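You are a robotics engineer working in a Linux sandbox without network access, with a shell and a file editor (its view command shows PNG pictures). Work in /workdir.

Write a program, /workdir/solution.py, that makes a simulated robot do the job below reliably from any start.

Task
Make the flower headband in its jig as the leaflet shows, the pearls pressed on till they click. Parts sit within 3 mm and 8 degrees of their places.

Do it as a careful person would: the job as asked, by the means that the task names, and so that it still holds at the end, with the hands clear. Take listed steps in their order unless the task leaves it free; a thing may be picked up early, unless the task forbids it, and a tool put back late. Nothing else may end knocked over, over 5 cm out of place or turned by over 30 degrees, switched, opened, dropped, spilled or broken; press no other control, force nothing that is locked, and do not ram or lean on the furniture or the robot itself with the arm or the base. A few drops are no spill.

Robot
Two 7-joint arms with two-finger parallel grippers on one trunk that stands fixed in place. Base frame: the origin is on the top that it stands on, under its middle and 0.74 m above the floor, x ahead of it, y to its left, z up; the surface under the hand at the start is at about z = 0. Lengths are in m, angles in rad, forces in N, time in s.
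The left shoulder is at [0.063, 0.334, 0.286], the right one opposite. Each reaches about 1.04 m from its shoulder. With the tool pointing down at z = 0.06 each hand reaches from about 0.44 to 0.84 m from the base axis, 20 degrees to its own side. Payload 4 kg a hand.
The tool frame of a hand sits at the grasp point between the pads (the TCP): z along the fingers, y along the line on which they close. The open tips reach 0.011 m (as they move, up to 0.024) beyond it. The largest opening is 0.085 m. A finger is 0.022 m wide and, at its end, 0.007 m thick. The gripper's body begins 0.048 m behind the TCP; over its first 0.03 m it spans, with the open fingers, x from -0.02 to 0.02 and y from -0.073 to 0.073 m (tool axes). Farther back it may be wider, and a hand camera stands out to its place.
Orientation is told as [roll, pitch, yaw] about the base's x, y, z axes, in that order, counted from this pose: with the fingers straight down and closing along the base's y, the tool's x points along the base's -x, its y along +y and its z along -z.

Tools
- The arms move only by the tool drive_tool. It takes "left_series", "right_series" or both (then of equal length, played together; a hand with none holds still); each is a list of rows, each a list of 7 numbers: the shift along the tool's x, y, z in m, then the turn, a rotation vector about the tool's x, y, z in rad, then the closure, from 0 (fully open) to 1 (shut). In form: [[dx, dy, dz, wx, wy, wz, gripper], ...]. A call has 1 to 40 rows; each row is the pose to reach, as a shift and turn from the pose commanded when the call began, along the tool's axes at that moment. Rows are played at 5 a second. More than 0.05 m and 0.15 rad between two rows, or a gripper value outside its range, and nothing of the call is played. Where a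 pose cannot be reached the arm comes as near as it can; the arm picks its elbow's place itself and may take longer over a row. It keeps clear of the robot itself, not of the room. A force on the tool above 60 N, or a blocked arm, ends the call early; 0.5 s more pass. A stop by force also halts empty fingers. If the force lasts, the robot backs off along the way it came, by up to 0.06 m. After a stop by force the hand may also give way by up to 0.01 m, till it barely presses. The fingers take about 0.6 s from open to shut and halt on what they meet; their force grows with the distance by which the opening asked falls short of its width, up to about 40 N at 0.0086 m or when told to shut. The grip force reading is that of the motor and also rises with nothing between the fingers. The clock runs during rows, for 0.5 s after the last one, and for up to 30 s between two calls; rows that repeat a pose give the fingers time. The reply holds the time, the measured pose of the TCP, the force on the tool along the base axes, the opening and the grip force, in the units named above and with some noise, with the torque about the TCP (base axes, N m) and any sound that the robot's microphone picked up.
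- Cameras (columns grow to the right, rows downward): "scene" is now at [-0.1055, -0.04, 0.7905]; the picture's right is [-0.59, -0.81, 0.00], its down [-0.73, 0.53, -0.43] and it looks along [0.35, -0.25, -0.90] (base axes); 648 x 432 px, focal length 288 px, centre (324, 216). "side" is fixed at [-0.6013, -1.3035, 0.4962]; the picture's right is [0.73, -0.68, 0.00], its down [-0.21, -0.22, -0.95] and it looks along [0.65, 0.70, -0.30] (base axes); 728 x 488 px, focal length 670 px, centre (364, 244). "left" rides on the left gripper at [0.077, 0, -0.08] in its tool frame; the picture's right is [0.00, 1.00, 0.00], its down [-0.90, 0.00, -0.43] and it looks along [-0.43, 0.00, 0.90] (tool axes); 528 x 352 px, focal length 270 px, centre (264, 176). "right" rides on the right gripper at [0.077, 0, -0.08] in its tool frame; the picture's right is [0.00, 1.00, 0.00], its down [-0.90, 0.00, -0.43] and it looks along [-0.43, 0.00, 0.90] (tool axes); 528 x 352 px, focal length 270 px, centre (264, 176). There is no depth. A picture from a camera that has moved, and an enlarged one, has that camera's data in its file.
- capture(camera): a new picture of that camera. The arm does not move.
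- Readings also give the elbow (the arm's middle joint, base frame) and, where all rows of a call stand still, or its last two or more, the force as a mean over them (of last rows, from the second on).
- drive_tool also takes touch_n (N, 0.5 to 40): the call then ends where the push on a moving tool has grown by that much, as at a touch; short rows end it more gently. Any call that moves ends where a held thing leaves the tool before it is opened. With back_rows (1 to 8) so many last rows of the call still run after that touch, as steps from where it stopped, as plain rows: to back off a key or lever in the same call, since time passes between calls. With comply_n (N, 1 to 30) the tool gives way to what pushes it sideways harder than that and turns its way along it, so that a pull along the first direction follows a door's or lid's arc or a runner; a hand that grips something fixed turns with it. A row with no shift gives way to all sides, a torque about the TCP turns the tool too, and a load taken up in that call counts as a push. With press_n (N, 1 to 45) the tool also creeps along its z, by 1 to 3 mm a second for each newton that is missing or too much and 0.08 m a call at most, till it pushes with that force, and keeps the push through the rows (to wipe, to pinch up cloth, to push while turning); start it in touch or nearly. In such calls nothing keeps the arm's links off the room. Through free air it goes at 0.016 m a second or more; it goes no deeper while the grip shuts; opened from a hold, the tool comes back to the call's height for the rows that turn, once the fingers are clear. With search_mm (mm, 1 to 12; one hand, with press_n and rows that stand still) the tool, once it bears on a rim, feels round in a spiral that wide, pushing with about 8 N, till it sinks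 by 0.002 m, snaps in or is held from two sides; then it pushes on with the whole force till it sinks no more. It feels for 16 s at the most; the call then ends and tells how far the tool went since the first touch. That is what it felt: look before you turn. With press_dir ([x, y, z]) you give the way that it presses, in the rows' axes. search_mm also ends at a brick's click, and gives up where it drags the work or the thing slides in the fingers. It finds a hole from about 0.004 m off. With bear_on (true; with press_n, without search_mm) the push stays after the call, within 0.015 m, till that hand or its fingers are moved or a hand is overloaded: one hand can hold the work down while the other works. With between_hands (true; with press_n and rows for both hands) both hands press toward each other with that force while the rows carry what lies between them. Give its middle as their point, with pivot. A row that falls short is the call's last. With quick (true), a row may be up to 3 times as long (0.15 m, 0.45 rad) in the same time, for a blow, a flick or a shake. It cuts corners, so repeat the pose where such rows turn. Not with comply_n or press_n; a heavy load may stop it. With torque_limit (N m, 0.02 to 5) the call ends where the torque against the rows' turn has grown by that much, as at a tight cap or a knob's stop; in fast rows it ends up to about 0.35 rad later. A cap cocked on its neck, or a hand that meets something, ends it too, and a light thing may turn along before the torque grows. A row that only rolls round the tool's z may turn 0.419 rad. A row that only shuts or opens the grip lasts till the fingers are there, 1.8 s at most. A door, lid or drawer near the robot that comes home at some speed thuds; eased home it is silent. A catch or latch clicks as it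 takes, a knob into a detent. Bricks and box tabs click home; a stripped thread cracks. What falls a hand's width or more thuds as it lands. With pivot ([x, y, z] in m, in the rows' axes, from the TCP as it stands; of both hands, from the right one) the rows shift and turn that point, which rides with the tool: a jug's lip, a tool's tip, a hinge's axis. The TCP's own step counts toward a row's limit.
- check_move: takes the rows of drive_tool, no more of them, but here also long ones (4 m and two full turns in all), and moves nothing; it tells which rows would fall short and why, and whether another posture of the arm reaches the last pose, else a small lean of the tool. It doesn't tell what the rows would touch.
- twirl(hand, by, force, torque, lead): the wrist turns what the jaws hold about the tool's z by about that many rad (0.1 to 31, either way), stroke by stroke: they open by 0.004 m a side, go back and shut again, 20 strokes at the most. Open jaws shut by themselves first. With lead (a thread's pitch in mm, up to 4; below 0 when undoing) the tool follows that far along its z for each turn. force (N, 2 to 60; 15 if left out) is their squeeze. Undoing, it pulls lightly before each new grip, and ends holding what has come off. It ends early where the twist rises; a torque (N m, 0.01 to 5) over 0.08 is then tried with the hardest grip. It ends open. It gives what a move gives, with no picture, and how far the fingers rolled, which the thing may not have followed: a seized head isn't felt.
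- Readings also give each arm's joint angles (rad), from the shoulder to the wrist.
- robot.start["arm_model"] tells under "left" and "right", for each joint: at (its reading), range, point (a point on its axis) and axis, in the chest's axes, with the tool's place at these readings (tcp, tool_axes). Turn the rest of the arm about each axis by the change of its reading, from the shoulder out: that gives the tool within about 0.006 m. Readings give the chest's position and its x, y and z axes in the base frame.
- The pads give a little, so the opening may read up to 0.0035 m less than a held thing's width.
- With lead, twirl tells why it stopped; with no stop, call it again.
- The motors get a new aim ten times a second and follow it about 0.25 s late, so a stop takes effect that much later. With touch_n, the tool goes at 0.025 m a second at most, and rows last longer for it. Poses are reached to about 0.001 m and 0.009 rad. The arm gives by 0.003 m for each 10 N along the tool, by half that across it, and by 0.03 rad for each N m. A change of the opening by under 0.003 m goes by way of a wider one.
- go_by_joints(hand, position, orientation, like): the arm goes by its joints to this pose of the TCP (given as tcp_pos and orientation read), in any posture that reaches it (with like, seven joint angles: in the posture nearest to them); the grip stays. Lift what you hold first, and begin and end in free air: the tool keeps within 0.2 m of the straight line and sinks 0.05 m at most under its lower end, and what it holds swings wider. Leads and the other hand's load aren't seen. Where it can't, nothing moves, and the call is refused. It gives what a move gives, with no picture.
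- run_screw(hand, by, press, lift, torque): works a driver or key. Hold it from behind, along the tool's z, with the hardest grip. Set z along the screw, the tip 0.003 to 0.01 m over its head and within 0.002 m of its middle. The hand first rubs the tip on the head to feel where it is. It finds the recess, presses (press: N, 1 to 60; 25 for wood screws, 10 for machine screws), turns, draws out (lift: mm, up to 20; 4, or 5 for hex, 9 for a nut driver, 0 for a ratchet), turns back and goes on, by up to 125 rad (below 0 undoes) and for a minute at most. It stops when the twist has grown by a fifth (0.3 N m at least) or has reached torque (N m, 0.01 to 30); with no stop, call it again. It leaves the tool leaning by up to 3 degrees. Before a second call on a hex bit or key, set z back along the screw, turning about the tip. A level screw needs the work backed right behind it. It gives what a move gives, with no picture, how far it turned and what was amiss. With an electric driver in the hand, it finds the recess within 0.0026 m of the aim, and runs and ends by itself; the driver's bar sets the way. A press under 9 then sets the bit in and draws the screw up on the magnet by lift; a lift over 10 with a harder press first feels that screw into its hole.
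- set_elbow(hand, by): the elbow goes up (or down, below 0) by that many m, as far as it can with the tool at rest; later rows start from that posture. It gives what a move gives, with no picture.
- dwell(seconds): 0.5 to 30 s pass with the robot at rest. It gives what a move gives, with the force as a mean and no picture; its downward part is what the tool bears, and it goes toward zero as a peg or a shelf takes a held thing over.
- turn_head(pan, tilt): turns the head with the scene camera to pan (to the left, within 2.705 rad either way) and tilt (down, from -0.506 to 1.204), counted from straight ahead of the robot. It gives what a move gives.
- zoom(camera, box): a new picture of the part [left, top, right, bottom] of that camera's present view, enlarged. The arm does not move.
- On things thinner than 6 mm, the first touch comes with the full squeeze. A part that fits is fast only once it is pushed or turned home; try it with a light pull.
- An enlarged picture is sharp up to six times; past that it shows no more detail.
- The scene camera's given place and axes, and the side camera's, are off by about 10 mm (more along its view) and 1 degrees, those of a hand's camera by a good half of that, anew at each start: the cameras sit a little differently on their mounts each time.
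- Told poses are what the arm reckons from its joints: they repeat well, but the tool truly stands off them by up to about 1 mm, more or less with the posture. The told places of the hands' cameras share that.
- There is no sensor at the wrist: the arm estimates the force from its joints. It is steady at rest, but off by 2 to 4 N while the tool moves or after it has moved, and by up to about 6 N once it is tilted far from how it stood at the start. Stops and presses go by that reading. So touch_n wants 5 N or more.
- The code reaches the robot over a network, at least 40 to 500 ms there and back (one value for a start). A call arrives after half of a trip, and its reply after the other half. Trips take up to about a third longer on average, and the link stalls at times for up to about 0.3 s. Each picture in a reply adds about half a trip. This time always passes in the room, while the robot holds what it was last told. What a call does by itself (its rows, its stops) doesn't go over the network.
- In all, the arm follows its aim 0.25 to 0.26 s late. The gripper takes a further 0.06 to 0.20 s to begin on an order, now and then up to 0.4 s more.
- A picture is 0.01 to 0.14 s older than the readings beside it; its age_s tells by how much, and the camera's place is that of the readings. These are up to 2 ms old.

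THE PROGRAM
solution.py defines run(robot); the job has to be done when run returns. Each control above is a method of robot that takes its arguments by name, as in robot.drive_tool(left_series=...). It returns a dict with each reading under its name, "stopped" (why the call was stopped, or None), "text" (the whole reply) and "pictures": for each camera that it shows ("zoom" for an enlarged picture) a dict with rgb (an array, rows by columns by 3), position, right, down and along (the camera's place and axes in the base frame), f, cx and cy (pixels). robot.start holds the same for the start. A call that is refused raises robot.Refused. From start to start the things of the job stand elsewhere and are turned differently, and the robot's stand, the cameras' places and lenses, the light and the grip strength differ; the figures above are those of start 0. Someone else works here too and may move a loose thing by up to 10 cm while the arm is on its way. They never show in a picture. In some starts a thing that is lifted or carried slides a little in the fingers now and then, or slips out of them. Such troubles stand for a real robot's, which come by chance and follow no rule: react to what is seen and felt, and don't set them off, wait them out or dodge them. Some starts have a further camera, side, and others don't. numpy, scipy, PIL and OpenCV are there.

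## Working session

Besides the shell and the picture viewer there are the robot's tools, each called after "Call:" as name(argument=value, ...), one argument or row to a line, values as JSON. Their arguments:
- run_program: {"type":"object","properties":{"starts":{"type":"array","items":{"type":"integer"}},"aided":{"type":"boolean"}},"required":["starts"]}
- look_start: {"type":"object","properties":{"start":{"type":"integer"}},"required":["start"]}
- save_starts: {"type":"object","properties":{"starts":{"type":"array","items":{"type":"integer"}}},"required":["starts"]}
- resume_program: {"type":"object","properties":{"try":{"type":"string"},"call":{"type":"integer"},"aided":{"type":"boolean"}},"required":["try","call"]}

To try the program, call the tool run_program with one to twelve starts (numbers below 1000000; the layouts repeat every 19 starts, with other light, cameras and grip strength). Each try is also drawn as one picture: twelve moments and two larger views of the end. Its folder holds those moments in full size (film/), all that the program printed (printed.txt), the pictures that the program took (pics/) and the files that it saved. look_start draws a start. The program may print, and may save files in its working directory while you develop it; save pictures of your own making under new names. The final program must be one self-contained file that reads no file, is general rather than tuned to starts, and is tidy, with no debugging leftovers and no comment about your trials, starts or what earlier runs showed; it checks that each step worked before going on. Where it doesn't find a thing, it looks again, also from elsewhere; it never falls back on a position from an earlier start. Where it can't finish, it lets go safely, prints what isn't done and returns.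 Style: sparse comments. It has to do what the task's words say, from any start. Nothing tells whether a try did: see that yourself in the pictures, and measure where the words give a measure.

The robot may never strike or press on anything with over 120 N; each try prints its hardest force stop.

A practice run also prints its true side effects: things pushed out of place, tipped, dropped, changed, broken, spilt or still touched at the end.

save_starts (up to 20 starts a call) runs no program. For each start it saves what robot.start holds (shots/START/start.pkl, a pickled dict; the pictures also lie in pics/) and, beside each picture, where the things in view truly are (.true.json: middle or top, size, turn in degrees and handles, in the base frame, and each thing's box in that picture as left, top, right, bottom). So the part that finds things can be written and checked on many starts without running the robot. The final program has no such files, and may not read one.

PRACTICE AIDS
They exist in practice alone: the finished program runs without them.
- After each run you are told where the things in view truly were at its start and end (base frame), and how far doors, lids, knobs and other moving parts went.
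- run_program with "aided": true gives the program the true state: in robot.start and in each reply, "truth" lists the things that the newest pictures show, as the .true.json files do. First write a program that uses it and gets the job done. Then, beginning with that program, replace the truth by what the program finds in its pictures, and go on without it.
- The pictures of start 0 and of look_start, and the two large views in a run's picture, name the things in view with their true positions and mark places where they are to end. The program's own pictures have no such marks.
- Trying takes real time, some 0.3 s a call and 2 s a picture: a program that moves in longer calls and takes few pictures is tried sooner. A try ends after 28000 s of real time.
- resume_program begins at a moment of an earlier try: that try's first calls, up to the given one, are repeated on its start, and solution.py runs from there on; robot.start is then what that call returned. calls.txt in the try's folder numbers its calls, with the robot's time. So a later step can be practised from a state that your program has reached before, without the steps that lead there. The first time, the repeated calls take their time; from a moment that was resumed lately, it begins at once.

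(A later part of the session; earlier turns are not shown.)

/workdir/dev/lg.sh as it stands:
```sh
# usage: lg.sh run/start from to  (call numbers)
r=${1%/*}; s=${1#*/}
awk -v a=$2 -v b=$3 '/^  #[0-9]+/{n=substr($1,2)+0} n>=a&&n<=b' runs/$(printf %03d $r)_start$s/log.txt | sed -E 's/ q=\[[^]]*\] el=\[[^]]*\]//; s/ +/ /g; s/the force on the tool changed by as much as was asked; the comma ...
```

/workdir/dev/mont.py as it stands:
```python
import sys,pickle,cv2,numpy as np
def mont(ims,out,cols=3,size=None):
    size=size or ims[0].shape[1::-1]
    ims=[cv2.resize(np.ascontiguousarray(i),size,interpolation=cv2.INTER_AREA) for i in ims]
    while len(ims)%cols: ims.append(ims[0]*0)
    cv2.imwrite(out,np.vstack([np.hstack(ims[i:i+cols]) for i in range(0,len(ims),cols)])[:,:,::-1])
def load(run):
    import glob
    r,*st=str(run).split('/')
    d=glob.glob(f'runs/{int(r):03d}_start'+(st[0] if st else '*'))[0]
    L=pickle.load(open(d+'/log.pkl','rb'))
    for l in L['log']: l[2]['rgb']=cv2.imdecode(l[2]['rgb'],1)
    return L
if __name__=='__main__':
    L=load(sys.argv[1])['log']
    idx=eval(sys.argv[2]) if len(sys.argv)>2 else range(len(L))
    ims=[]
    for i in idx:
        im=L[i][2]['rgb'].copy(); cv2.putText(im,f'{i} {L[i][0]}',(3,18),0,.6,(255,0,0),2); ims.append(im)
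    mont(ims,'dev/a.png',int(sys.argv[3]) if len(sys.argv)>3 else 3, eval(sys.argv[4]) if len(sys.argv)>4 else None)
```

Call:
run_program(
  starts=[12,13,14,15,16,17,18,0,6,9,10,3],
  aided=true,
)

```text
start 12: the program ran to its end; ended at 512 s after 353 calls; force stops 0; side effects: none; picture: runs/014_start12/film.png
truly, at the start (base frame, m): headband middle [0.108, -0.176, 0.019], turned -26.0 degrees; leaf ring middle [0.279, -0.637, 0.023], turned -69.0 degrees; large petal ring middle [0.238, -0.725, 0.023], turned -69.0 degrees; small petal ring middle [0.255, -0.573, 0.023], turned -69.0 degrees; medium petal ring middle [0.191, -0.598, 0.023], turned -69.0 degrees; small petal ring middle [0.303, -0.701, 0.023], turned -69.0 degrees; medium petal ring middle [0.318, -0.55, 0.023], turned -69.0 degrees; small petal ring middle [0.214, -0.661, 0.023], turned -69.0 degrees; snap pearl middle [0.355, -0.073, 0.027], turned 86.0 degrees; snap pearl middle [0.352, -0.123, 0.027], turned 86.0 degrees; snap pearl middle [0.348, -0.173, 0.027], turned 86.0 degrees; pearl board middle [0.352, -0.123, 0.012], turned -94.0 degrees; screw finial middle [0.382, 0.115, 0.03], turned 90.0 degrees; petal board middle [0.276, -0.638, 0.013], turned -69.0 degrees; round bead middle [0.382, 0.165, 0.028], turned -90.0 degrees; leaflet middle [0.566, -0.409, 0.133], turned -100.0 degrees
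truly, at the end (base frame, m): headband middle [0.293, -0.375, 0.031], turned -90.0 degrees; leaf ring middle [0.348, -0.375, 0.029], turned 0.0 degrees; large petal ring middle [0.348, -0.375, 0.035], turned -30.0 degrees; small petal ring middle [0.348, -0.375, 0.041], turned -45.0 degrees; medium petal ring middle [0.326, -0.322, 0.029], turned -18.0 degrees; small petal ring middle [0.327, -0.428, 0.035], turned -29.0 degrees; medium petal ring middle [0.326, -0.428, 0.029], turned -18.0 degrees; small petal ring middle [0.327, -0.321, 0.035], turned -29.0 degrees; snap pearl middle [0.327, -0.321, 0.045], turned 40.0 degrees; snap pearl middle [0.348, -0.375, 0.051], turned 40.0 degrees; snap pearl middle [0.327, -0.428, 0.045], turned 40.0 degrees
#353 SCORE ban 1.0/-0/-0/0; blu 0.6/-0/-0/0; pur 0.9/-0/-0/0; gre 1.0/-0/-0/0; yel 1.6/-0/1/0; yel 1.6/-0/1/0; pin 1.0/-0/-0/0; whi 1.0/-0/-0/0; pea 1.6/-0/0/0; pea 1.6/-0/0/0; pea 1.0/-0/0/0
#353 END todo=0 real=717s cpu=34s

start 13: the program ran to its end; ended at 405 s after 363 calls; force stops 0; side effects: none; picture: runs/014_start13/film.png
truly, at the start (base frame, m): headband middle [0.288, 0.393, 0.019], turned -78.0 degrees; leaf ring middle [0.217, -0.148, 0.023], turned -77.0 degrees; large petal ring middle [0.165, -0.229, 0.023], turned -77.0 degrees; small petal ring middle [0.202, -0.082, 0.023], turned -77.0 degrees; medium petal ring middle [0.135, -0.097, 0.023], turned -77.0 degrees; small petal ring middle [0.232, -0.214, 0.023], turned -77.0 degrees; medium petal ring middle [0.267, -0.067, 0.023], turned -77.0 degrees; small petal ring middle [0.15, -0.163, 0.023], turned -77.0 degrees; snap pearl middle [0.425, 0.405, 0.027], turned 107.0 degrees; snap pearl middle [0.439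, 0.357, 0.027], turned 107.0 degrees; snap pearl middle [0.454, 0.309, 0.027], turned 107.0 degrees; leaflet middle [0.504, 0.034, 0.133], turned -96.0 degrees; pearl board middle [0.439, 0.357, 0.012], turned -73.0 degrees; screw finial middle [0.382, 0.615, 0.03], turned 90.0 degrees; round bead middle [0.382, 0.665, 0.028], turned -90.0 degrees; round bead middle [0.382, 0.715, 0.028], turned -90.0 degrees
truly, at the end (base frame, m): headband middle [0.292, 0.124, 0.031], turned -90.0 degrees; leaf ring middle [0.347, 0.124, 0.029], turned -45.0 degrees; large petal ring middle [0.347, 0.124, 0.035], turned -30.0 degrees; small petal ring middle [0.347, 0.124, 0.041], turned -45.0 degrees; medium petal ring middle [0.325, 0.178, 0.029], turned -19.0 degrees; small petal ring middle [0.325, 0.177, 0.035], turned -31.0 degrees; medium petal ring middle [0.326, 0.071, 0.029], turned -89.0 degrees; small petal ring middle [0.325, 0.071, 0.035], turned -31.0 degrees; snap pearl middle [0.325, 0.071, 0.045], turned 48.0 degrees; snap pearl middle [0.326, 0.178, 0.045], turned 79.0 degrees; snap pearl middle [0.347, 0.124, 0.051], turned 78.0 degrees
#346 straightened band jig
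#363 SCORE ban 0.7/0/0/0; blu 1.1/0/1/0; pur 0.1/0/-1/0; gre 0.7/0/0/0; yel 0.1/0/-1/0; yel 1.0/0/-1/0; pin 0.7/0/0/0; whi 0.7/0/0/0; pea 0.1/0/0/0; pea 1.1/0/0/0; pea 0.7/0/0/0
#363 END todo=0 real=675s cpu=33s

start 14: the program ran to its end; ended at 598 s after 475 calls; force stops 0; side effects: none; picture: runs/014_start14/film.png
truly, at the start (base frame, m): headband middle [0.181, -0.009, 0.019], turned 119.0 degrees; leaf ring middle [0.255, -0.511, 0.023], turned -95.0 degrees; large petal ring middle [0.181, -0.573, 0.023], turned -95.0 degrees; small petal ring middle [0.261, -0.444, 0.023], turned -95.0 degrees; medium petal ring middle [0.192, -0.438, 0.023], turned -95.0 degrees; small petal ring middle [0.25, -0.579, 0.023], turned -95.0 degrees; medium petal ring middle [0.328, -0.449, 0.023], turned -95.0 degrees; small petal ring middle [0.187, -0.506, 0.023], turned -95.0 degrees; snap pearl middle [0.443, -0.03, 0.027], turned 82.0 degrees; snap pearl middle [0.436, -0.079, 0.027], turned 82.0 degrees; snap pearl middle [0.429, -0.129, 0.027], turned 82.0 degrees; pearl board middle [0.436, -0.079, 0.012], turned -98.0 degrees; leaflet middle [0.588, -0.303, 0.133], turned -90.0 degrees; petal board middle [0.252, -0.511, 0.013], turned -95.0 degrees; screw finial middle [0.382, 0.215, 0.03], turned 90.0 degrees; barrel bead middle [0.334, 0.215, 0.028], turned -90.0 degrees
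truly, at the end (base frame, m): headband middle [0.292, -0.274, 0.031], turned -90.0 degrees; leaf ring middle [0.347, -0.275, 0.029], turned -47.0 degrees; large petal ring middle [0.347, -0.275, 0.035], turned -33.0 degrees; small petal ring middle [0.347, -0.275, 0.041], turned -47.0 degrees; medium petal ring middle [0.326, -0.221, 0.029], turned -19.0 degrees; small petal ring middle [0.325, -0.328, 0.035], turned -31.0 degrees; medium petal ring middle [0.325, -0.328, 0.029], turned -90.0 degrees; small petal ring middle [0.326, -0.221, 0.035], turned -33.0 degrees; snap pearl middle [0.325, -0.328, 0.045], turned 38.0 degrees; snap pearl middle [0.326, -0.221, 0.045], turned 68.0 degrees; snap pearl middle [0.347, -0.275, 0.051], turned 66.0 degrees
#299 pearl (left): it slipped out of the fingers; looking again
#332 straightened band jig
#471 Stopped: the band part would not sit true. Not done: the last check
#475 SCORE ban 0.7/-0/0/0; blu 0.1/-0/0/0; pur 1.0/-0/-1/0; gre 0.6/-0/-2/0; yel 0.1/-0/-1/0; yel 1.0/-0/-3/0; pin 0.6/-0/-3/0; whi 0.6/-0/-2/0; pea 0.1/-0/0/0; pea 1.0/-0/0/0; pea 0.6/-0/0/0
#475 END todo=0 real=927s cpu=44s

start 15: the program ran to its end; ended at 548 s after 370 calls; force stops 0; side effects: none; picture: runs/014_start15/film.png
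truly, at the start (base frame, m): headband middle [0.197, -0.148, 0.019], turned 146.0 degrees; leaf ring middle [0.219, -0.656, 0.023], turned -80.0 degrees; large petal ring middle [0.163, -0.735, 0.023], turned -80.0 degrees; small petal ring middle [0.207, -0.589, 0.023], turned -80.0 degrees; medium petal ring middle [0.139, -0.601, 0.023], turned -80.0 degrees; small petal ring middle [0.23, -0.723, 0.023], turned -80.0 degrees; medium petal ring middle [0.273, -0.578, 0.023], turned -80.0 degrees; small petal ring middle [0.151, -0.668, 0.023], turned -80.0 degrees; snap pearl middle [0.385, -0.092, 0.027], turned 80.0 degrees; snap pearl middle [0.376, -0.141, 0.027], turned 80.0 degrees; snap pearl middle [0.367, -0.191, 0.027], turned 80.0 degrees; petal board middle [0.216, -0.657, 0.013], turned -80.0 degrees; pearl board middle [0.376, -0.141, 0.012], turned -100.0 degrees; screw finial middle [0.382, 0.115, 0.03], turned 90.0 degrees; barrel bead middle [0.334, 0.115, 0.028], turned -90.0 degrees; round bead middle [0.382, 0.165, 0.028], turned -90.0 degrees
truly, at the end (base frame, m): headband middle [0.291, -0.375, 0.031], turned -90.0 degrees; leaf ring middle [0.346, -0.375, 0.029], turned 0.0 degrees; large petal ring middle [0.346, -0.375, 0.035], turned -30.0 degrees; small petal ring middle [0.347, -0.375, 0.041], turned -45.0 degrees; medium petal ring middle [0.325, -0.321, 0.029], turned -18.0 degrees; small petal ring middle [0.325, -0.429, 0.035], turned -30.0 degrees; medium petal ring middle [0.325, -0.428, 0.029], turned -89.0 degrees; small petal ring middle [0.325, -0.321, 0.035], turned -30.0 degrees; snap pearl middle [0.325, -0.322, 0.045], turned 50.0 degrees; snap pearl middle [0.346, -0.375, 0.051], turned 34.0 degrees; snap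 pearl middle [0.325, -0.429, 0.045], turned 35.0 degrees
#95 straightened band jig
#370 SCORE ban 1.3/-0/-0/0; blu 0.9/-0/1/0; pur 0.9/-0/-0/0; gre 1.3/-0/-0/0; yel 0.9/-0/-0/0; yel 0.9/-0/-0/0; pin 1.3/-0/-0/0; whi 0.3/-0/-0/0; pea 0.9/-0/0/0; pea 0.8/-0/0/0; pea 1.3/-0/0/0
#370 END todo=0 real=774s cpu=38s

start 16: the program ran to its end; ended at 544 s after 351 calls; force stops 0; side effects: none; picture: runs/014_start16/film.png
truly, at the start (base frame, m): headband middle [0.134, -0.161, 0.019], turned -55.0 degrees; leaf ring middle [0.327, -0.658, 0.023], turned -90.0 degrees; large petal ring middle [0.258, -0.726, 0.023], turned -90.0 degrees; small petal ring middle [0.326, -0.59, 0.023], turned -90.0 degrees; medium petal ring middle [0.257, -0.59, 0.023], turned -90.0 degrees; small petal ring middle [0.327, -0.726, 0.023], turned -90.0 degrees; medium petal ring middle [0.393, -0.589, 0.023], turned -90.0 degrees; small petal ring middle [0.258, -0.658, 0.023], turned -90.0 degrees; snap pearl middle [0.462, -0.112, 0.027], turned 66.0 degrees; snap pearl middle [0.441, -0.158, 0.027], turned 66.0 degrees; snap pearl middle [0.42, -0.203, 0.027], turned 66.0 degrees; screw finial middle [0.382, 0.115, 0.03], turned 90.0 degrees; pearl board middle [0.441, -0.158, 0.012], turned -114.0 degrees; barrel bead middle [0.334, 0.115, 0.028], turned -90.0 degrees; spacer bead middle [0.286, 0.115, 0.024], turned -90.0 degrees; petal board middle [0.324, -0.658, 0.013], turned -90.0 degrees
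truly, at the end (base frame, m): headband middle [0.291, -0.375, 0.031], turned -90.0 degrees; leaf ring middle [0.347, -0.375, 0.029], turned -45.0 degrees; large petal ring middle [0.346, -0.376, 0.035], turned -30.0 degrees; small petal ring middle [0.346, -0.376, 0.041], turned -45.0 degrees; medium petal ring middle [0.325, -0.322, 0.029], turned -17.0 degrees; small petal ring middle [0.325, -0.322, 0.035], turned -30.0 degrees; medium petal ring middle [0.324, -0.429, 0.029], turned -90.0 degrees; small petal ring middle [0.324, -0.429, 0.035], turned -30.0 degrees; snap pearl middle [0.325, -0.322, 0.045], turned 35.0 degrees; snap pearl middle [0.324, -0.429, 0.045], turned 21.0 degrees; snap pearl middle [0.346, -0.376, 0.051], turned 35.0 degrees
#351 SCORE ban 0.6/-0/-0/0; blu 1.3/-0/-0/0; pur 0.6/-0/1/0; gre 0.4/-0/-0/0; yel 1.3/-0/-0/0; yel 0.6/-0/-0/0; pin 1.4/-0/-0/0; whi 1.4/-0/-0/0; pea 1.3/-0/0/0; pea 0.6/-0/0/0; pea 1.4/-0/0/0
#351 END todo=0 real=751s cpu=34s

start 17: the program ran to its end; ended at 455 s after 356 calls; force stops 0; side effects: none; picture: runs/014_start17/film.png
truly, at the start (base frame, m): headband middle [0.146, 0.176, 0.019], turned 71.0 degrees; leaf ring middle [0.29, -0.369, 0.023], turned -102.0 degrees; large petal ring middle [0.209, -0.422, 0.023], turned -102.0 degrees; small petal ring middle [0.304, -0.302, 0.023], turned -102.0 degrees; medium petal ring middle [0.236, -0.289, 0.023], turned -102.0 degrees; small petal ring middle [0.277, -0.436, 0.023], turned -102.0 degrees; medium petal ring middle [0.37, -0.316, 0.023], turned -102.0 degrees; small petal ring middle [0.223, -0.355, 0.023], turned -102.0 degrees; snap pearl middle [0.403, 0.194, 0.027], turned 97.0 degrees; snap pearl middle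 [0.409, 0.144, 0.027], turned 97.0 degrees; snap pearl middle [0.415, 0.095, 0.027], turned 97.0 degrees; leaflet middle [0.578, -0.06, 0.133], turned -85.0 degrees; pearl board middle [0.409, 0.144, 0.012], turned -83.0 degrees; petal board middle [0.287, -0.368, 0.013], turned -102.0 degrees
truly, at the end (base frame, m): headband middle [0.292, -0.075, 0.031], turned -90.0 degrees; leaf ring middle [0.346, -0.075, 0.029], turned -91.0 degrees; large petal ring middle [0.347, -0.076, 0.035], turned -30.0 degrees; small petal ring middle [0.346, -0.075, 0.041], turned -45.0 degrees; medium petal ring middle [0.325, -0.022, 0.029], turned -90.0 degrees; small petal ring middle [0.325, -0.022, 0.035], turned -30.0 degrees; medium petal ring middle [0.325, -0.129, 0.029], turned -89.0 degrees; small petal ring middle [0.325, -0.129, 0.035], turned -89.0 degrees; snap pearl middle [0.325, -0.022, 0.045], turned 83.0 degrees; snap pearl middle [0.347, -0.075, 0.051], turned 82.0 degrees; snap pearl middle [0.325, -0.129, 0.045], turned 82.0 degrees
#356 SCORE ban 0.7/0/-0/0; blu 0.8/0/1/0; pur 1.0/0/-0/0; gre 0.5/0/-1/0; yel 0.8/0/1/0; yel 1.0/0/-0/0; pin 1.6/0/-0/0; whi 0.5/0/-0/0; pea 0.8/0/0/0; pea 1.0/0/0/0; pea 0.8/0/0/0
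#356 END todo=0 real=678s cpu=34s

start 18: the program ran to its end; ended at 405 s after 352 calls; force stops 0; side effects: none; picture: runs/014_start18/film.png
truly, at the start (base frame, m): headband middle [0.16, 0.142, 0.019], turned -125.0 degrees; leaf ring middle [0.279, -0.323, 0.023], turned -114.0 degrees; large petal ring middle [0.189, -0.357, 0.023], turned -114.0 degrees; small petal ring middle [0.307, -0.261, 0.023], turned -114.0 degrees; medium petal ring middle [0.243, -0.233, 0.023], turned -114.0 degrees; small petal ring middle [0.252, -0.385, 0.023], turned -114.0 degrees; medium petal ring middle [0.368, -0.288, 0.023], turned -114.0 degrees; small petal ring middle [0.216, -0.295, 0.023], turned -114.0 degrees; snap pearl middle [0.401, 0.169, 0.027], turned 83.0 degrees; snap pearl middle [0.395, 0.119, 0.027], turned 83.0 degrees; snap pearl middle [0.389, 0.069, 0.027], turned 83.0 degrees; leaflet middle [0.575, 0.0, 0.133], turned -81.0 degrees; pearl board middle [0.395, 0.119, 0.012], turned -97.0 degrees; petal board middle [0.276, -0.322, 0.013], turned -114.0 degrees; screw finial middle [0.382, 0.415, 0.03], turned 90.0 degrees; barrel bead middle [0.334, 0.415, 0.028], turned -90.0 degrees
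truly, at the end (base frame, m): headband middle [0.292, -0.075, 0.031], turned -91.0 degrees; leaf ring middle [0.347, -0.075, 0.029], turned -135.0 degrees; large petal ring middle [0.347, -0.076, 0.035], turned -90.0 degrees; small petal ring middle [0.347, -0.076, 0.041], turned -90.0 degrees; medium petal ring middle [0.325, -0.022, 0.029], turned -91.0 degrees; small petal ring middle [0.325, -0.129, 0.035], turned -89.0 degrees; medium petal ring middle [0.325, -0.129, 0.029], turned -89.0 degrees; small petal ring middle [0.325, -0.022, 0.035], turned -91.0 degrees; snap pearl middle [0.324, -0.129, 0.045], turned 51.0 degrees; snap pearl middle [0.325, -0.022, 0.045], turned 67.0 degrees; snap pearl middle [0.347, -0.076, 0.051], turned 68.0 degrees
#352 SCORE ban 0.3/-0/-1/0; blu 1.0/-0/1/0; pur 0.8/-0/-1/0; gre 0.3/-0/-0/0; yel 1.0/-0/1/0; yel 0.8/-0/-1/0; pin 1.3/-0/-0/0; whi 1.3/-0/-0/0; pea 1.8/-0/0/0; pea 0.8/-0/0/0; pea 1.3/-0/0/0
#352 END todo=0 real=642s cpu=34s

start 0: the program ran to its end; ended at 386 s after 331 calls; force stops 0; side effects: none; picture: runs/014_start0/film.png
truly, at the start (base frame, m): headband middle [0.228, -0.189, 0.019], turned 165.0 degrees; leaf ring middle [0.179, -0.692, 0.023], turned -118.0 degrees; large petal ring middle [0.086, -0.72, 0.023], turned -118.0 degrees; small petal ring middle [0.211, -0.632, 0.023], turned -118.0 degrees; medium petal ring middle [0.149, -0.6, 0.023], turned -118.0 degrees; small petal ring middle [0.148, -0.752, 0.023], turned -118.0 degrees; medium petal ring middle [0.27, -0.663, 0.023], turned -118.0 degrees; small petal ring middle [0.118, -0.66, 0.023], turned -118.0 degrees; snap pearl middle [0.404, -0.217, 0.027], turned 88.0 degrees; snap pearl middle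 [0.403, -0.267, 0.027], turned 88.0 degrees; snap pearl middle [0.401, -0.317, 0.027], turned 88.0 degrees; screw finial middle [0.382, 0.015, 0.03], turned 90.0 degrees; barrel bead middle [0.334, 0.015, 0.028], turned -90.0 degrees; spacer bead middle [0.286, 0.015, 0.024], turned -90.0 degrees; round bead middle [0.382, 0.065, 0.028], turned -90.0 degrees; spacer bead middle [0.334, 0.065, 0.024], turned -90.0 degrees
truly, at the end (base frame, m): headband middle [0.292, -0.474, 0.031], turned -89.0 degrees; leaf ring middle [0.347, -0.474, 0.029], turned -90.0 degrees; large petal ring middle [0.347, -0.474, 0.035], turned -30.0 degrees; small petal ring middle [0.347, -0.474, 0.041], turned -90.0 degrees; medium petal ring middle [0.325, -0.421, 0.029], turned -89.0 degrees; small petal ring middle [0.325, -0.421, 0.035], turned -31.0 degrees; medium petal ring middle [0.326, -0.527, 0.029], turned -90.0 degrees; small petal ring middle [0.326, -0.528, 0.035], turned -90.0 degrees; snap pearl middle [0.326, -0.528, 0.045], turned 28.0 degrees; snap pearl middle [0.347, -0.474, 0.051], turned 58.0 degrees; snap pearl middle [0.325, -0.421, 0.045], turned 73.0 degrees
#328 Stopped: the pearl part is not in its place. Not done: the last check
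#331 SCORE ban 0.4/-0/1/0; blu 1.2/-0/0/0; pur 0.8/-0/1/0; gre 0.8/-0/0/0; yel 0.4/-0/0/0; yel 0.8/-0/-1/0; pin 0.8/-0/0/0; whi 0.8/-0/0/0; pea 0.4/-0/0/0; pea 0.8/-0/0/0; pea 0.8/-0/0/0
#331 END todo=0 real=639s cpu=33s

start 6: the program ran to its end; ended at 458 s after 403 calls; force stops 0; side effects: none; picture: runs/014_start6/film.png
truly, at the start (base frame, m): headband middle [0.031, -0.169, 0.019], turned -139.0 degrees; leaf ring middle [0.388, -0.39, 0.023], turned -40.0 degrees; large petal ring middle [0.396, -0.486, 0.023], turned -40.0 degrees; small petal ring middle [0.336, -0.346, 0.023], turned -40.0 degrees; medium petal ring middle [0.292, -0.399, 0.023], turned -40.0 degrees; small petal ring middle [0.44, -0.433, 0.023], turned -40.0 degrees; medium petal ring middle [0.379, -0.295, 0.023], turned -40.0 degrees; small petal ring middle [0.344, -0.443, 0.023], turned -40.0 degrees; snap pearl middle [0.053, 0.149, 0.027], turned 148.0 degrees; snap pearl middle [0.096, 0.123, 0.027], turned 148.0 degrees; snap pearl middle [0.138, 0.096, 0.027], turned 148.0 degrees; petal board middle [0.386, -0.392, 0.013], turned -40.0 degrees; leaflet middle [0.393, 0.151, 0.133], turned -54.0 degrees
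truly, at the end (base frame, m): headband middle [0.259, -0.13, 0.031], turned -46.0 degrees; leaf ring middle [0.298, -0.092, 0.029], turned 45.0 degrees; large petal ring middle [0.298, -0.092, 0.035], turned 15.0 degrees; small petal ring middle [0.298, -0.092, 0.041], turned 0.0 degrees; medium petal ring middle [0.245, -0.068, 0.029], turned 27.0 degrees; small petal ring middle [0.245, -0.069, 0.035], turned 14.0 degrees; medium petal ring middle [0.321, -0.145, 0.029], turned -45.0 degrees; small petal ring middle [0.32, -0.145, 0.035], turned 14.0 degrees; snap pearl middle [0.246, -0.069, 0.045], turned 114.0 degrees; snap pearl middle [0.32, -0.145, 0.045], turned 99.0 degrees; snap pearl middle [0.299, -0.092, 0.051], turned 117.0 degrees; leaflet middle [0.393, 0.151, 0.133], turned -54.0 degrees
#67 band (jig): it slipped out of the fingers; looking again
#80 band (jig): the fingers met something; looking again
#92 band (jig): the fingers met something; looking again
#105 band (jig): the fingers met something; looking again
#403 SCORE ban 1.6/-0/-1/0; blu 2.3/-0/0/0; pur 1.2/-0/0/0; gre 2.5/-0/0/0; yel 2.5/-0/-1/0; yel 2.1/-0/-1/0; pin 2.5/-0/0/0; whi 2.5/-0/0/0; pea 2.5/-0/0/0; pea 2.1/-0/0/0; pea 2.4/-0/0/0
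#403 END todo=0 real=732s cpu=40s

start 9: the program ran to its end; ended at 416 s after 289 calls; force stops 0; side effects: none; picture: runs/014_start9/film.png
truly, at the start (base frame, m): headband middle [0.133, 0.145, 0.019], turned -18.0 degrees; leaf ring middle [0.299, -0.363, 0.023], turned -95.0 degrees; large petal ring middle [0.224, -0.424, 0.023], turned -95.0 degrees; small petal ring middle [0.305, -0.295, 0.023], turned -95.0 degrees; medium petal ring middle [0.236, -0.289, 0.023], turned -95.0 degrees; small petal ring middle [0.293, -0.431, 0.023], turned -95.0 degrees; medium petal ring middle [0.372, -0.301, 0.023], turned -95.0 degrees; small petal ring middle [0.23, -0.357, 0.023], turned -95.0 degrees; snap pearl middle [0.372, 0.198, 0.027], turned 91.0 degrees; snap pearl middle [0.373, 0.148, 0.027], turned 91.0 degrees; snap pearl middle [0.373, 0.098, 0.027], turned 91.0 degrees; leaflet middle [0.572, -0.146, 0.133], turned -101.0 degrees; petal board middle [0.296, -0.363, 0.013], turned -95.0 degrees; pearl board middle [0.373, 0.148, 0.012], turned -89.0 degrees
truly, at the end (base frame, m): headband middle [0.292, -0.075, 0.031], turned -90.0 degrees; leaf ring middle [0.347, -0.075, 0.029], turned -89.0 degrees; large petal ring middle [0.224, -0.424, 0.023], turned -95.0 degrees; small petal ring middle [0.305, -0.295, 0.023], turned -95.0 degrees; medium petal ring middle [0.325, -0.022, 0.029], turned -90.0 degrees; small petal ring middle [0.33, -0.019, 0.043], turned -37.0 degrees; medium petal ring middle [0.326, -0.128, 0.029], turned -87.0 degrees; small petal ring middle [0.326, -0.128, 0.035], turned -90.0 degrees; snap pearl middle [0.372, 0.198, 0.027], turned 91.0 degrees; snap pearl middle [0.373, 0.148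, 0.027], turned 91.0 degrees; snap pearl middle [0.373, 0.098, 0.027], turned 91.0 degrees
#209 yellow (left): the yellow part is not in its place; looking again
#286 Stopped: no yellow part was found. Not done: yellow (left), pink (middle), white (middle), pearl (right), pearl (left), pearl (middle)
#289 SCORE ban 0.8/-0/-0/0; blu 1.1/-0/3/0; pur 1.1/-0/-0/0; gre 0.9/-0/1/0; yel 1.1/-0/-0/0; yel 6.2/8/-7/43; pin 370.2/-12/-5/0; whi 57.1/-6/-0/0; pea 231.2/-18/0/0; pea 128.8/-18/0/0; pea 174.6/-24/0/0
#289 END todo=6 real=564s cpu=29s

start 10: the program ran to its end; ended at 412 s after 346 calls; force stops 0; side effects: none; picture: runs/014_start10/film.png
truly, at the start (base frame, m): headband middle [0.173, 0.173, 0.019], turned -176.0 degrees; leaf ring middle [0.315, -0.465, 0.023], turned -122.0 degrees; large petal ring middle [0.221, -0.486, 0.023], turned -122.0 degrees; small petal ring middle [0.351, -0.407, 0.023], turned -122.0 degrees; medium petal ring middle [0.292, -0.371, 0.023], turned -122.0 degrees; small petal ring middle [0.279, -0.523, 0.023], turned -122.0 degrees; medium petal ring middle [0.408, -0.442, 0.023], turned -122.0 degrees; small petal ring middle [0.256, -0.429, 0.023], turned -122.0 degrees; snap pearl middle [0.394, 0.011, 0.027], turned 101.0 degrees; snap pearl middle [0.403, -0.038, 0.027], turned 101.0 degrees; snap pearl middle [0.413, -0.087, 0.027], turned 101.0 degrees; petal board middle [0.313, -0.463, 0.013], turned -122.0 degrees; leaflet middle [0.599, -0.232, 0.133], turned -96.0 degrees; pearl board middle [0.403, -0.038, 0.012], turned -79.0 degrees
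truly, at the end (base frame, m): headband middle [0.291, -0.175, 0.031], turned -90.0 degrees; leaf ring middle [0.347, -0.175, 0.029], turned -44.0 degrees; large petal ring middle [0.347, -0.174, 0.035], turned -29.0 degrees; small petal ring middle [0.346, -0.174, 0.041], turned -90.0 degrees; medium petal ring middle [0.325, -0.121, 0.029], turned -89.0 degrees; small petal ring middle [0.325, -0.121, 0.035], turned -29.0 degrees; medium petal ring middle [0.325, -0.228, 0.029], turned -90.0 degrees; small petal ring middle [0.325, -0.228, 0.035], turned -90.0 degrees; snap pearl middle [0.325, -0.121, 0.045], turned 87.0 degrees; snap pearl middle [0.325, -0.228, 0.045], turned 85.0 degrees; snap pearl middle [0.346, -0.175, 0.051], turned 100.0 degrees
#346 SCORE ban 1.5/0/-1/0; blu 1.6/0/-1/0; pur 0.3/0/0/0; gre 1.1/0/0/0; yel 1.6/0/-1/0; yel 0.3/0/0/0; pin 0.5/0/0/0; whi 1.5/0/-1/0; pea 1.6/0/0/0; pea 0.3/0/0/0; pea 1.8/0/0/0
#346 END todo=0 real=647s cpu=34s

start 3: the program ran to its end; ended at 493 s after 398 calls; force stops 0; side effects: none; picture: runs/014_start3/film.png
truly, at the start (base frame, m): headband middle [0.206, 0.189, 0.019], turned -152.0 degrees; leaf ring middle [0.312, -0.352, 0.023], turned -119.0 degrees; large petal ring middle [0.219, -0.378, 0.023], turned -119.0 degrees; small petal ring middle [0.345, -0.293, 0.023], turned -119.0 degrees; medium petal ring middle [0.285, -0.259, 0.023], turned -119.0 degrees; small petal ring middle [0.279, -0.412, 0.023], turned -119.0 degrees; medium petal ring middle [0.404, -0.325, 0.023], turned -119.0 degrees; small petal ring middle [0.252, -0.319, 0.023], turned -119.0 degrees; snap pearl middle [0.41, 0.208, 0.027], turned 91.0 degrees; snap pearl middle [0.411,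 0.158, 0.027], turned 91.0 degrees; snap pearl middle [0.412, 0.108, 0.027], turned 91.0 degrees; leaflet middle [0.593, -0.003, 0.133], turned -80.0 degrees; pearl board middle [0.411, 0.158, 0.012], turned -89.0 degrees; petal board middle [0.309, -0.351, 0.013], turned -119.0 degrees; screw finial middle [0.382, 0.415, 0.03], turned 90.0 degrees; barrel bead middle [0.334, 0.415, 0.028], turned -90.0 degrees
truly, at the end (base frame, m): headband middle [0.292, -0.075, 0.031], turned -90.0 degrees; leaf ring middle [0.347, -0.075, 0.029], turned -134.0 degrees; large petal ring middle [0.347, -0.075, 0.035], turned -91.0 degrees; small petal ring middle [0.347, -0.075, 0.041], turned -91.0 degrees; medium petal ring middle [0.325, -0.022, 0.029], turned -90.0 degrees; small petal ring middle [0.325, -0.022, 0.035], turned -32.0 degrees; medium petal ring middle [0.326, -0.129, 0.029], turned -90.0 degrees; small petal ring middle [0.326, -0.129, 0.035], turned -89.0 degrees; snap pearl middle [0.347, -0.075, 0.051], turned 62.0 degrees; snap pearl middle [0.326, -0.022, 0.045], turned 61.0 degrees; snap pearl middle [0.326, -0.128, 0.045], turned 61.0 degrees
#95 blue (right): it slipped out of the fingers; looking again
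#381 straightened band jig
#398 SCORE ban 0.9/-0/-0/0; blu 0.2/-0/-0/0; pur 0.5/-0/-0/0; gre 0.6/-0/1/0; yel 0.2/-0/1/0; yel 0.5/-0/-2/0; pin 0.6/-0/-1/0; whi 0.6/-0/-1/0; pea 1.1/-0/0/0; pea 0.5/-0/0/0; pea 0.6/-0/0/0
#398 END todo=0 real=762s cpu=39s
```

```bash
cd /workdir && sh dev/lg.sh 14/9 184 216 260
```

```text
 #184 t=249.6 l n=15 p=[-38.9 602.9 400.1] w=34.8 F=[1.6, 0.8, 0.7] 
 #186 t=253.5 r n=15 p=[ 277.4 -401.4 141.4] w=85.3 F=[-2.5, 0.0, 0.7] 
 #187 pic 43 right inspect
 #188 pic 44 right inspect
 fit40 inspect yellow p=[ 291.9 -429.69 22.14] yaw=24.9 tilt=0.0 d=[-0.23 -1.32 5.14] [ 0. 0. -0.] shares=[1.0, 1.0, 1.0] | truth d=[-1.1 0.31 -0.86] yaw=-95.0 tilt=0
 plan right lean=6 hold=[-1.6 -1.16 18.85] w=0.0266 twist=-32->-40
 #191 t=256.7 r n=4 p=[ 293.6 -432.2 101.6] w=38.7 F=[-1.8, -0.1, -0.8] 
 #192 pic 45 right grasp
 fit41 grasp yellow p=[ 292.17 -429.87 23. ] yaw=84.8 tilt=0.0 d=[-0.16 -0.29 0. ] [ 0. 0 -0.05] shares=[1.0, 1.0, 0.99] | truth d=[-0.83 0.13 0. ] yaw=-95.0 tilt=0
 #193 t=258.4 r n=3 p=[ 293.2 -431.8 72.1] w=38.7 F=[-1.3, -1.2, 2.4] 
 err=[-0.27 0 0.04] [ 0.01 -0.13 0.09]
 #194 t=259.8 r n=3 p=[ 293.8 -432. 60.4] w=38.7 F=[-0.2, -0.6, 2.9] 
 err=[ 0.33 -0.2 0.34] [ 0.01 -0.02 0.09]
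 #195 t=261.7 r n=6 p=[ 293.6 -431.8 41.8] w=38.7 F=[0.3, -1.3, 1.4] {'touch_n': 8} 
 err=[ 0.13 0 -0.26] [ 0.01 -0.13 0.09]
 #196 t=263.7 r n=3 p=[ 293.7 -431.8 41.8] w=26.5 F=[0.3, -1.3, 1.5] 
 #197 t=265.9 r n=4 p=[ 292.3 -432.1 50.2] w=26.5 F=[-1.7, -0.5, 1.4] 
 err=[-1.17 -0.3 0.14] [ 0.01 -0.13 0.09]
 #198 t=267.4 r n=4 p=[ 293. -432. 89.7] w=26.5 F=[-0.3, -0.9, -0.9] 
 err=[ 0.23 -0.02 -0.1 ] [0. 0.06 0.04]
 #200 t=270.7 r n=12 p=[303.4 -22.7 89. ] w=26.5 F=[-0.5, -0.1, 0.1] 
 #201 pic 46 right thread
 fit42 look_in_hand yellow p=[297.58 -23.11 69.14] yaw=148.9 tilt=0.1 d=[ 2.75 1.9 -1.37] [0 0. -1.44] shares=[0.9, 1.0, 0.87] | truth d=[-4.42 -0.11 -3.86] yaw=-30.0 tilt=3
 fit43 post_shift purple p=[324.66 -22.1 29. ] yaw=-89.8 tilt=0.0 d=[ 0.91 0.4 0 ] [0 0 -0.16] shares=[1.0, 1.0, 1.0] | truth d=[-0.34 -0.1 0 ] yaw=-90.0 tilt=0
 #202 t=272.4 r n=3 p=[330.4 -22.2 80.2] w=26.5 F=[-1.1, -1.4, 0.6] 
 err=[ 0.1 -0.53 0.05] [0.01 0.1 0.08]
 #203 t=273.5 r n=2 p=[329.6 -21.5 75.3] w=26.5 F=[-0.7, -1.0, 1.1] 
 err=[-0.7 0.17 0.15] [0.01 0.1 0.08]
 #204 t=274.6 r n=2 p=[330.6 -22. 70. ] w=26.5 F=[-0.9, -0.8, 0.9] 
 err=[ 0.3 -0.33 -0.15] [0.01 0.1 0.08]
 #205 t=277.0 r n=9 p=[330.7 -21.2 63.3] w=26.5 F=[-0.7, -1.8, 1.8] {'touch_n': 10} stopped in row 9 (right hand): the force on the tool changed by as much as was asked; the commanded pose now lies on the row's line, as far along as the tool got 
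 err=[0.4 0.47 5.1 ] [0.01 0.1 0.08]
 #206 t=278.1 r n=2 p=[330.2 -19.9 63.2] w=26.5 F=[-0.4, -1.6, 0.5] 
 err=[-0.1 0.39 -0.1 ] [0. 0. 0.]
 #207 t=279.6 r n=3 p=[330.3 -20. 63.2] w=34.3 F=[-0.2, -1.7, 0.2] 
 #208 t=281.2 r n=5 p=[330.6 -20.1 123.3] w=34.3 F=[-2.4, -2.5, 1.3] 
 err=[0.3 0.19 0. ] [0. 0. 0.]
 #209 pic 47 right straighten
 fit44 straighten yellow p=[329.67 -19.42 43.52] yaw=144.3 tilt=25.7 d=[-3.83 -4.22 8.52] [ 5.87 -25.04 -5.96] shares=[0.51, 0.5, 0.51, 0.98, 0.99] | truth d=[-0.33 -0.42 0.52] yaw=-37.0 tilt=43
!! yellow (left): the yellow part is not in its place; looking again
 #211 t=283.4 r n=4 p=[255.4 -84.8 137.5] w=85.3 F=[-0.7, 0.0, 1.3] 
 #212 pic 48 right straighten
 fit45 straighten band p=[269.21 -75.1 12. ] yaw=0.1 tilt=0.0 d=[ 0.02 -0.08 0 ] [0 0 -0.28] shares=[0.68, 0.67, 0.58] | truth d=[-0.79 -0.1 0 ] yaw=-90.0 tilt=0
 #213 pic 49 right straighten
 fit46 straighten blue p=[ 325.08 -128.33 29. ] yaw=-15.1 tilt=0.0 d=[ 0.23 -0.1 0 ] [0. 0. 2.54] shares=[1.0, 1.0, 1.0] | truth d=[-0.92 -0.33 0 ] yaw=-87.0 tilt=0
 #214 pic 50 right straighten
 fit47 straighten purple p=[324.72 -22.12 29. ] yaw=-89.7 tilt=0.0 d=[ 0.93 0.47 0 ] [ 0. 0 -0.09] shares=[0.96, 0.96, 0.95] | truth d=[-0.28 -0.12 0 ] yaw=-90.0 tilt=0
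 #215 pic 51 right straighten
 fit48 straighten green p=[345.97 -75.01 29. ] yaw=90.8 tilt=0.0 d=[-0.46 0.22 0. ] [ 0. 0 0.43] shares=[0.99, 1.0, 0.99] | truth d=[-1.03 -0.01 0. ] yaw=-89.0 tilt=0
 #216 pic 52 right straighten
 fit49 straighten yellow p=[ 324.92 -128.3 35. ] yaw=90.4 tilt=0.0 d=[-0.13 -0.02 0. ] [0. 0. 0.02] shares=[1.0, 1.0, 1.0] | truth d=[-1.08 -0.3 0. ] yaw=-90.0 tilt=0
```

```bash
cd /workdir && sh dev/lg.sh 14/6 50 122 230 | grep -v 'err='
```

```text
 #50 t=59.6 r n=17 p=[ 232.4 -462.1 398.9] w=85.1 F=[0.7, -0.6, -0.1] 
 #51 t=63.4 r n=16 p=[ -39.7 -601.9 398.9] w=85.1 F=[1.0, -2.7, -1.5] 
 #53 t=67.0 l n=14 p=[ 1.2 -135.5 217.8] w=85.1 F=[-0.4, 0.6, 0.1] 
 #54 pic 18 left inspect
 #55 pic 19 left inspect
 fit16 inspect band p=[ 16.87 -151.78 -0.97] yaw=-49.4 tilt=0.0 d=[-2.87 1.43 -4.97] [0 0. 0.64] shares=[0.71, 0.75, 0.73] | truth d=[ 0.3 0.62 -0.97] yaw=-139.0 tilt=0
 plan left lean=0 hold=[21.03 57.79 25.92] w=0.005 twist=19->94
 #58 t=70.8 l n=7 p=[ 73.1 -128.6 86. ] w=18.9 F=[-1.6, 0.2, 0.8] 
 #59 pic 20 left grasp
 fit17 grasp band p=[ 17.17 -152.19 0 ] yaw=-49.1 tilt=0.0 d=[ 0.51 -0.04 0 ] [0 0. 0.24] shares=[0.75, 0.79, 0.7] | truth d=[ 0.6 0.21 0 ] yaw=-139.0 tilt=0
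 #60 t=72.3 l n=3 p=[ 73.7 -129.7 55.7] w=18.9 F=[-0.9, 1.5, 0.6] 
 #61 t=73.6 l n=3 p=[ 73.7 -130.2 43.1] w=18.9 F=[-0.5, 0.3, -0.8] 
 #62 t=75.4 l n=6 p=[ 73.5 -130.5 25.5] w=18.9 F=[-1.6, 2.2, -1.6] {'touch_n': 8} 
 #63 t=77.0 l n=3 p=[ 73.5 -130.4 25.5] w=4.8 F=[-1.4, 2.1, -1.8] 
 #64 t=78.2 l n=3 p=[ 73.7 -130.1 34.1] w=4.8 F=[-1.4, 0.1, -1.0] 
 #65 t=79.5 l n=4 p=[ 73.5 -130.4 73.7] w=4.8 F=[-0.8, 1.5, 0.3] 
 #67 t=83.9 l n=16 p=[218.6 -89.2 73.4] w=0.0 F=[-0.3, 0.5, 0.8] stopped in row 16 (left hand): the held thing left the tool; the commanded pose is now the measured one 
!! band (jig): it slipped out of the fingers; looking again
 #68 t=85.3 l n=3 p=[218.6 -89.2 73.3] w=12.9 F=[-0.3, 0.6, 0.4] 
 #69 t=87.1 l n=6 p=[218.4 -88.5 133.5] w=12.9 F=[-1.0, -0.9, -0.1] 
 #71 t=89.0 l n=4 p=[ 229.5 -153.8 233.9] w=84.9 F=[-0.8, 1.2, -1.1] 
 #72 pic 21 left inspect
 #73 pic 22 left inspect
 fit18 inspect band p=[ 198.12 -167.8 11.53] yaw=34.2 tilt=0.0 d=[ 0.78 -0.94 7.53] [0. 0. 2.17] shares=[0.7, 0.72, 0.7] | truth d=[ 0.36 0.5 -0.47] yaw=-56.0 tilt=0
 plan left lean=0 hold=[21.03 57.79 25.92] w=0.005 twist=88->94
 #76 t=92.3 l n=5 p=[ 181.8 -107.4 96.7] w=19.1 F=[-1.8, 0.3, -0.2] 
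 #77 pic 23 left grasp
 fit19 grasp band p=[ 198.4 -167.77 12. ] yaw=34.4 tilt=0.0 d=[ 0.25 -0.12 0 ] [ 0. 0 0.22] shares=[0.75, 0.79, 0.66] | truth d=[ 0.64 0.54 0 ] yaw=-56.0 tilt=0
 #78 t=93.9 l n=3 p=[ 182.5 -108.2 67.8] w=19.1 F=[-1.6, 0.5, 0.2] 
 #79 t=95.1 l n=3 p=[ 182. -108.1 55.9] w=19.1 F=[-1.5, 0.0, -0.7] 
 #80 t=97.0 l n=6 p=[ 182. -107.4 41. ] w=18.9 F=[-1.8, 3.6, 1.6] {'touch_n': 8} stopped in row 6 (left hand): the force on the tool changed by as much as was asked; the commanded pose now lies on the row's line, as far along as t
!! band (jig): the fingers met something; looking again
 #81 t=98.6 l n=5 p=[ 181.9 -108.8 100.9] w=19.1 F=[-1.1, 1.2, 1.0] 
 #83 t=100.7 l n=5 p=[ 180.7 -171.7 225.9] w=85.1 F=[-0.6, 0.0, -0.2] 
 #84 pic 24 left inspect
 #85 pic 25 left inspect
 fit20 inspect band p=[ 198.26 -167.61 11.25] yaw=34.1 tilt=0.0 d=[0.22 0.09 7.25] [0. 0. 2.05] shares=[0.76, 0.77, 0.76] | truth d=[ 0.49 0.69 -0.75] yaw=-56.0 tilt=0
 plan left lean=0 hold=[ -2.15 -61.46 25.92] w=0.005 twist=105->109
 #88 t=104.1 l n=5 p=[ 229.8 -219.2 96.7] w=18.9 F=[0.5, 1.1, 0.6] 
 #89 pic 26 left grasp
 fit21 grasp band p=[ 198.4 -167.56 12. ] yaw=34.0 tilt=0.0 d=[ 0.15 -0.04 0. ] [ 0. 0. -0.] shares=[0.81, 0.84, 0.81] | truth d=[0.64 0.75 0. ] yaw=-56.0 tilt=0
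 #90 t=105.7 l n=3 p=[ 230.3 -219.1 67.5] w=18.9 F=[-0.1, 1.9, 0.5] 
 #91 t=106.9 l n=3 p=[ 230.8 -219.6 55.9] w=18.9 F=[-1.0, 2.1, 0.5] 
 #92 t=108.6 l n=6 p=[ 229.9 -219.8 46.1] w=18.9 F=[-0.1, 2.0, 1.1] {'touch_n': 8} stopped in row 5 (left hand): the force on the tool changed by as much as was asked; the commanded pose now lies on the row's line, as far along as
!! band (jig): the fingers met something; looking again
 #93 t=110.4 l n=6 p=[ 229.8 -219.6 106.4] w=18.9 F=[-1.4, 0.1, 1.3] 
 #95 t=112.4 l n=5 p=[ 183.2 -174.1 225.1] w=85.1 F=[-1.8, 0.7, -0.2] 
 #96 pic 27 left inspect
 #97 pic 28 left inspect
 fit22 inspect band p=[ 198.48 -167.47 11.07] yaw=34.1 tilt=0.0 d=[ 0.26 0 7.07] [0. 0. 2.11] shares=[0.77, 0.78, 0.77] | truth d=[ 0.71 0.83 -0.93] yaw=-56.0 tilt=0
 plan left lean=0 hold=[ 21.03 -57.79 25.92] w=0.005 twist=-55->-51
 #100 t=117.5 l n=13 p=[ 216.3 -190.2 156.6] w=19.1 F=[0.2, 0.3, 0.9] 
 #101 t=120.4 l n=12 p=[ 247.5 -202.7 97.7] w=19.1 F=[0.3, 0.5, 0.8] 
 #102 pic 29 left grasp
 fit23 grasp band p=[ 198.46 -167.87 12. ] yaw=33.9 tilt=0.0 d=[-0.24 -0.32 0. ] [ 0. 0 -0.19] shares=[0.81, 0.83, 0.83] | truth d=[0.7 0.43 0. ] yaw=-56.0 tilt=0
 #103 t=122.0 l n=3 p=[ 247.9 -203.9 67.1] w=19.1 F=[-0.3, -0.7, -0.4] 
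 #104 t=123.2 l n=3 p=[ 247.3 -203.9 55.8] w=19.1 F=[-1.1, 0.6, 0.2] 
 #105 t=124.9 l n=6 p=[ 247.2 -203.8 45.9] w=19.1 F=[-0.6, 1.0, 0.7] {'touch_n': 8} stopped in row 6 (left hand): the force on the tool changed by as much as was asked; the commanded pose now lies on the row's line, as far along a
!! band (jig): the fingers met something; looking again
 #106 t=126.7 l n=6 p=[ 247.7 -203.8 106.1] w=19.1 F=[0.1, 0.1, 1.3] 
 #108 t=128.8 l n=5 p=[ 209.6 -154.5 225.9] w=85.1 F=[-0.4, 0.8, -0.1] 
 #109 pic 30 left inspect
 #110 pic 31 left inspect
 fit24 inspect band p=[ 198.36 -167.48 11.28] yaw=34.1 tilt=0.0 d=[-2.87 -0.48 7.28] [0. 0. 0.14] shares=[0.78, 0.79, 0.78] | truth d=[ 0.6 0.82 -0.72] yaw=-56.0 tilt=0
 plan left lean=0 hold=[-2.15 61.46 25.92] w=0.005 twist=-67->-61
 #113 t=132.1 l n=5 p=[ 161.1 -117.8 97. ] w=18.9 F=[-0.9, -0.6, 1.0] 
 #114 pic 32 left grasp
 fit25 grasp band p=[ 198.09 -167.79 12. ] yaw=34.3 tilt=0.0 d=[-0.4 -0.11 0 ] [0. 0. 0.16] shares=[0.8, 0.84, 0.65] | truth d=[ 0.33 0.51 0 ] yaw=-56.0 tilt=0
 #115 t=133.6 l n=3 p=[ 161.1 -117.5 67.6] w=18.9 F=[-1.3, 1.5, -0.3] 
 #116 t=134.8 l n=3 p=[ 160.9 -118.2 56.3] w=18.9 F=[0.0, 0.8, 0.8] 
 #117 t=136.6 l n=6 p=[ 160.8 -118.4 37.4] w=18.9 F=[-0.6, 0.4, 1.4] {'touch_n': 8} 
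 #118 t=138.0 l n=3 p=[ 160.8 -118.4 37.5] w=4.8 F=[-0.4, 0.7, 1.0] 
 #119 t=139.4 l n=4 p=[ 161.5 -118.4 46.1] w=4.8 F=[-0.1, 2.0, 0.9] 
 #120 t=140.6 l n=3 p=[ 160.9 -118.4 72.8] w=4.8 F=[-0.4, 0.9, 1.3] 
 #122 t=141.9 l n=3 p=[ 198.5 -102.4 73.4] w=4.8 F=[0.4, 0.2, 0.9] 
```

```bash
cd /workdir && export OMP_NUM_THREADS=1 && python3 dev/dbg.py c3 k1 14/9:42,43,44 14/6:p23,p26,p29
```

```text
(no output)
```

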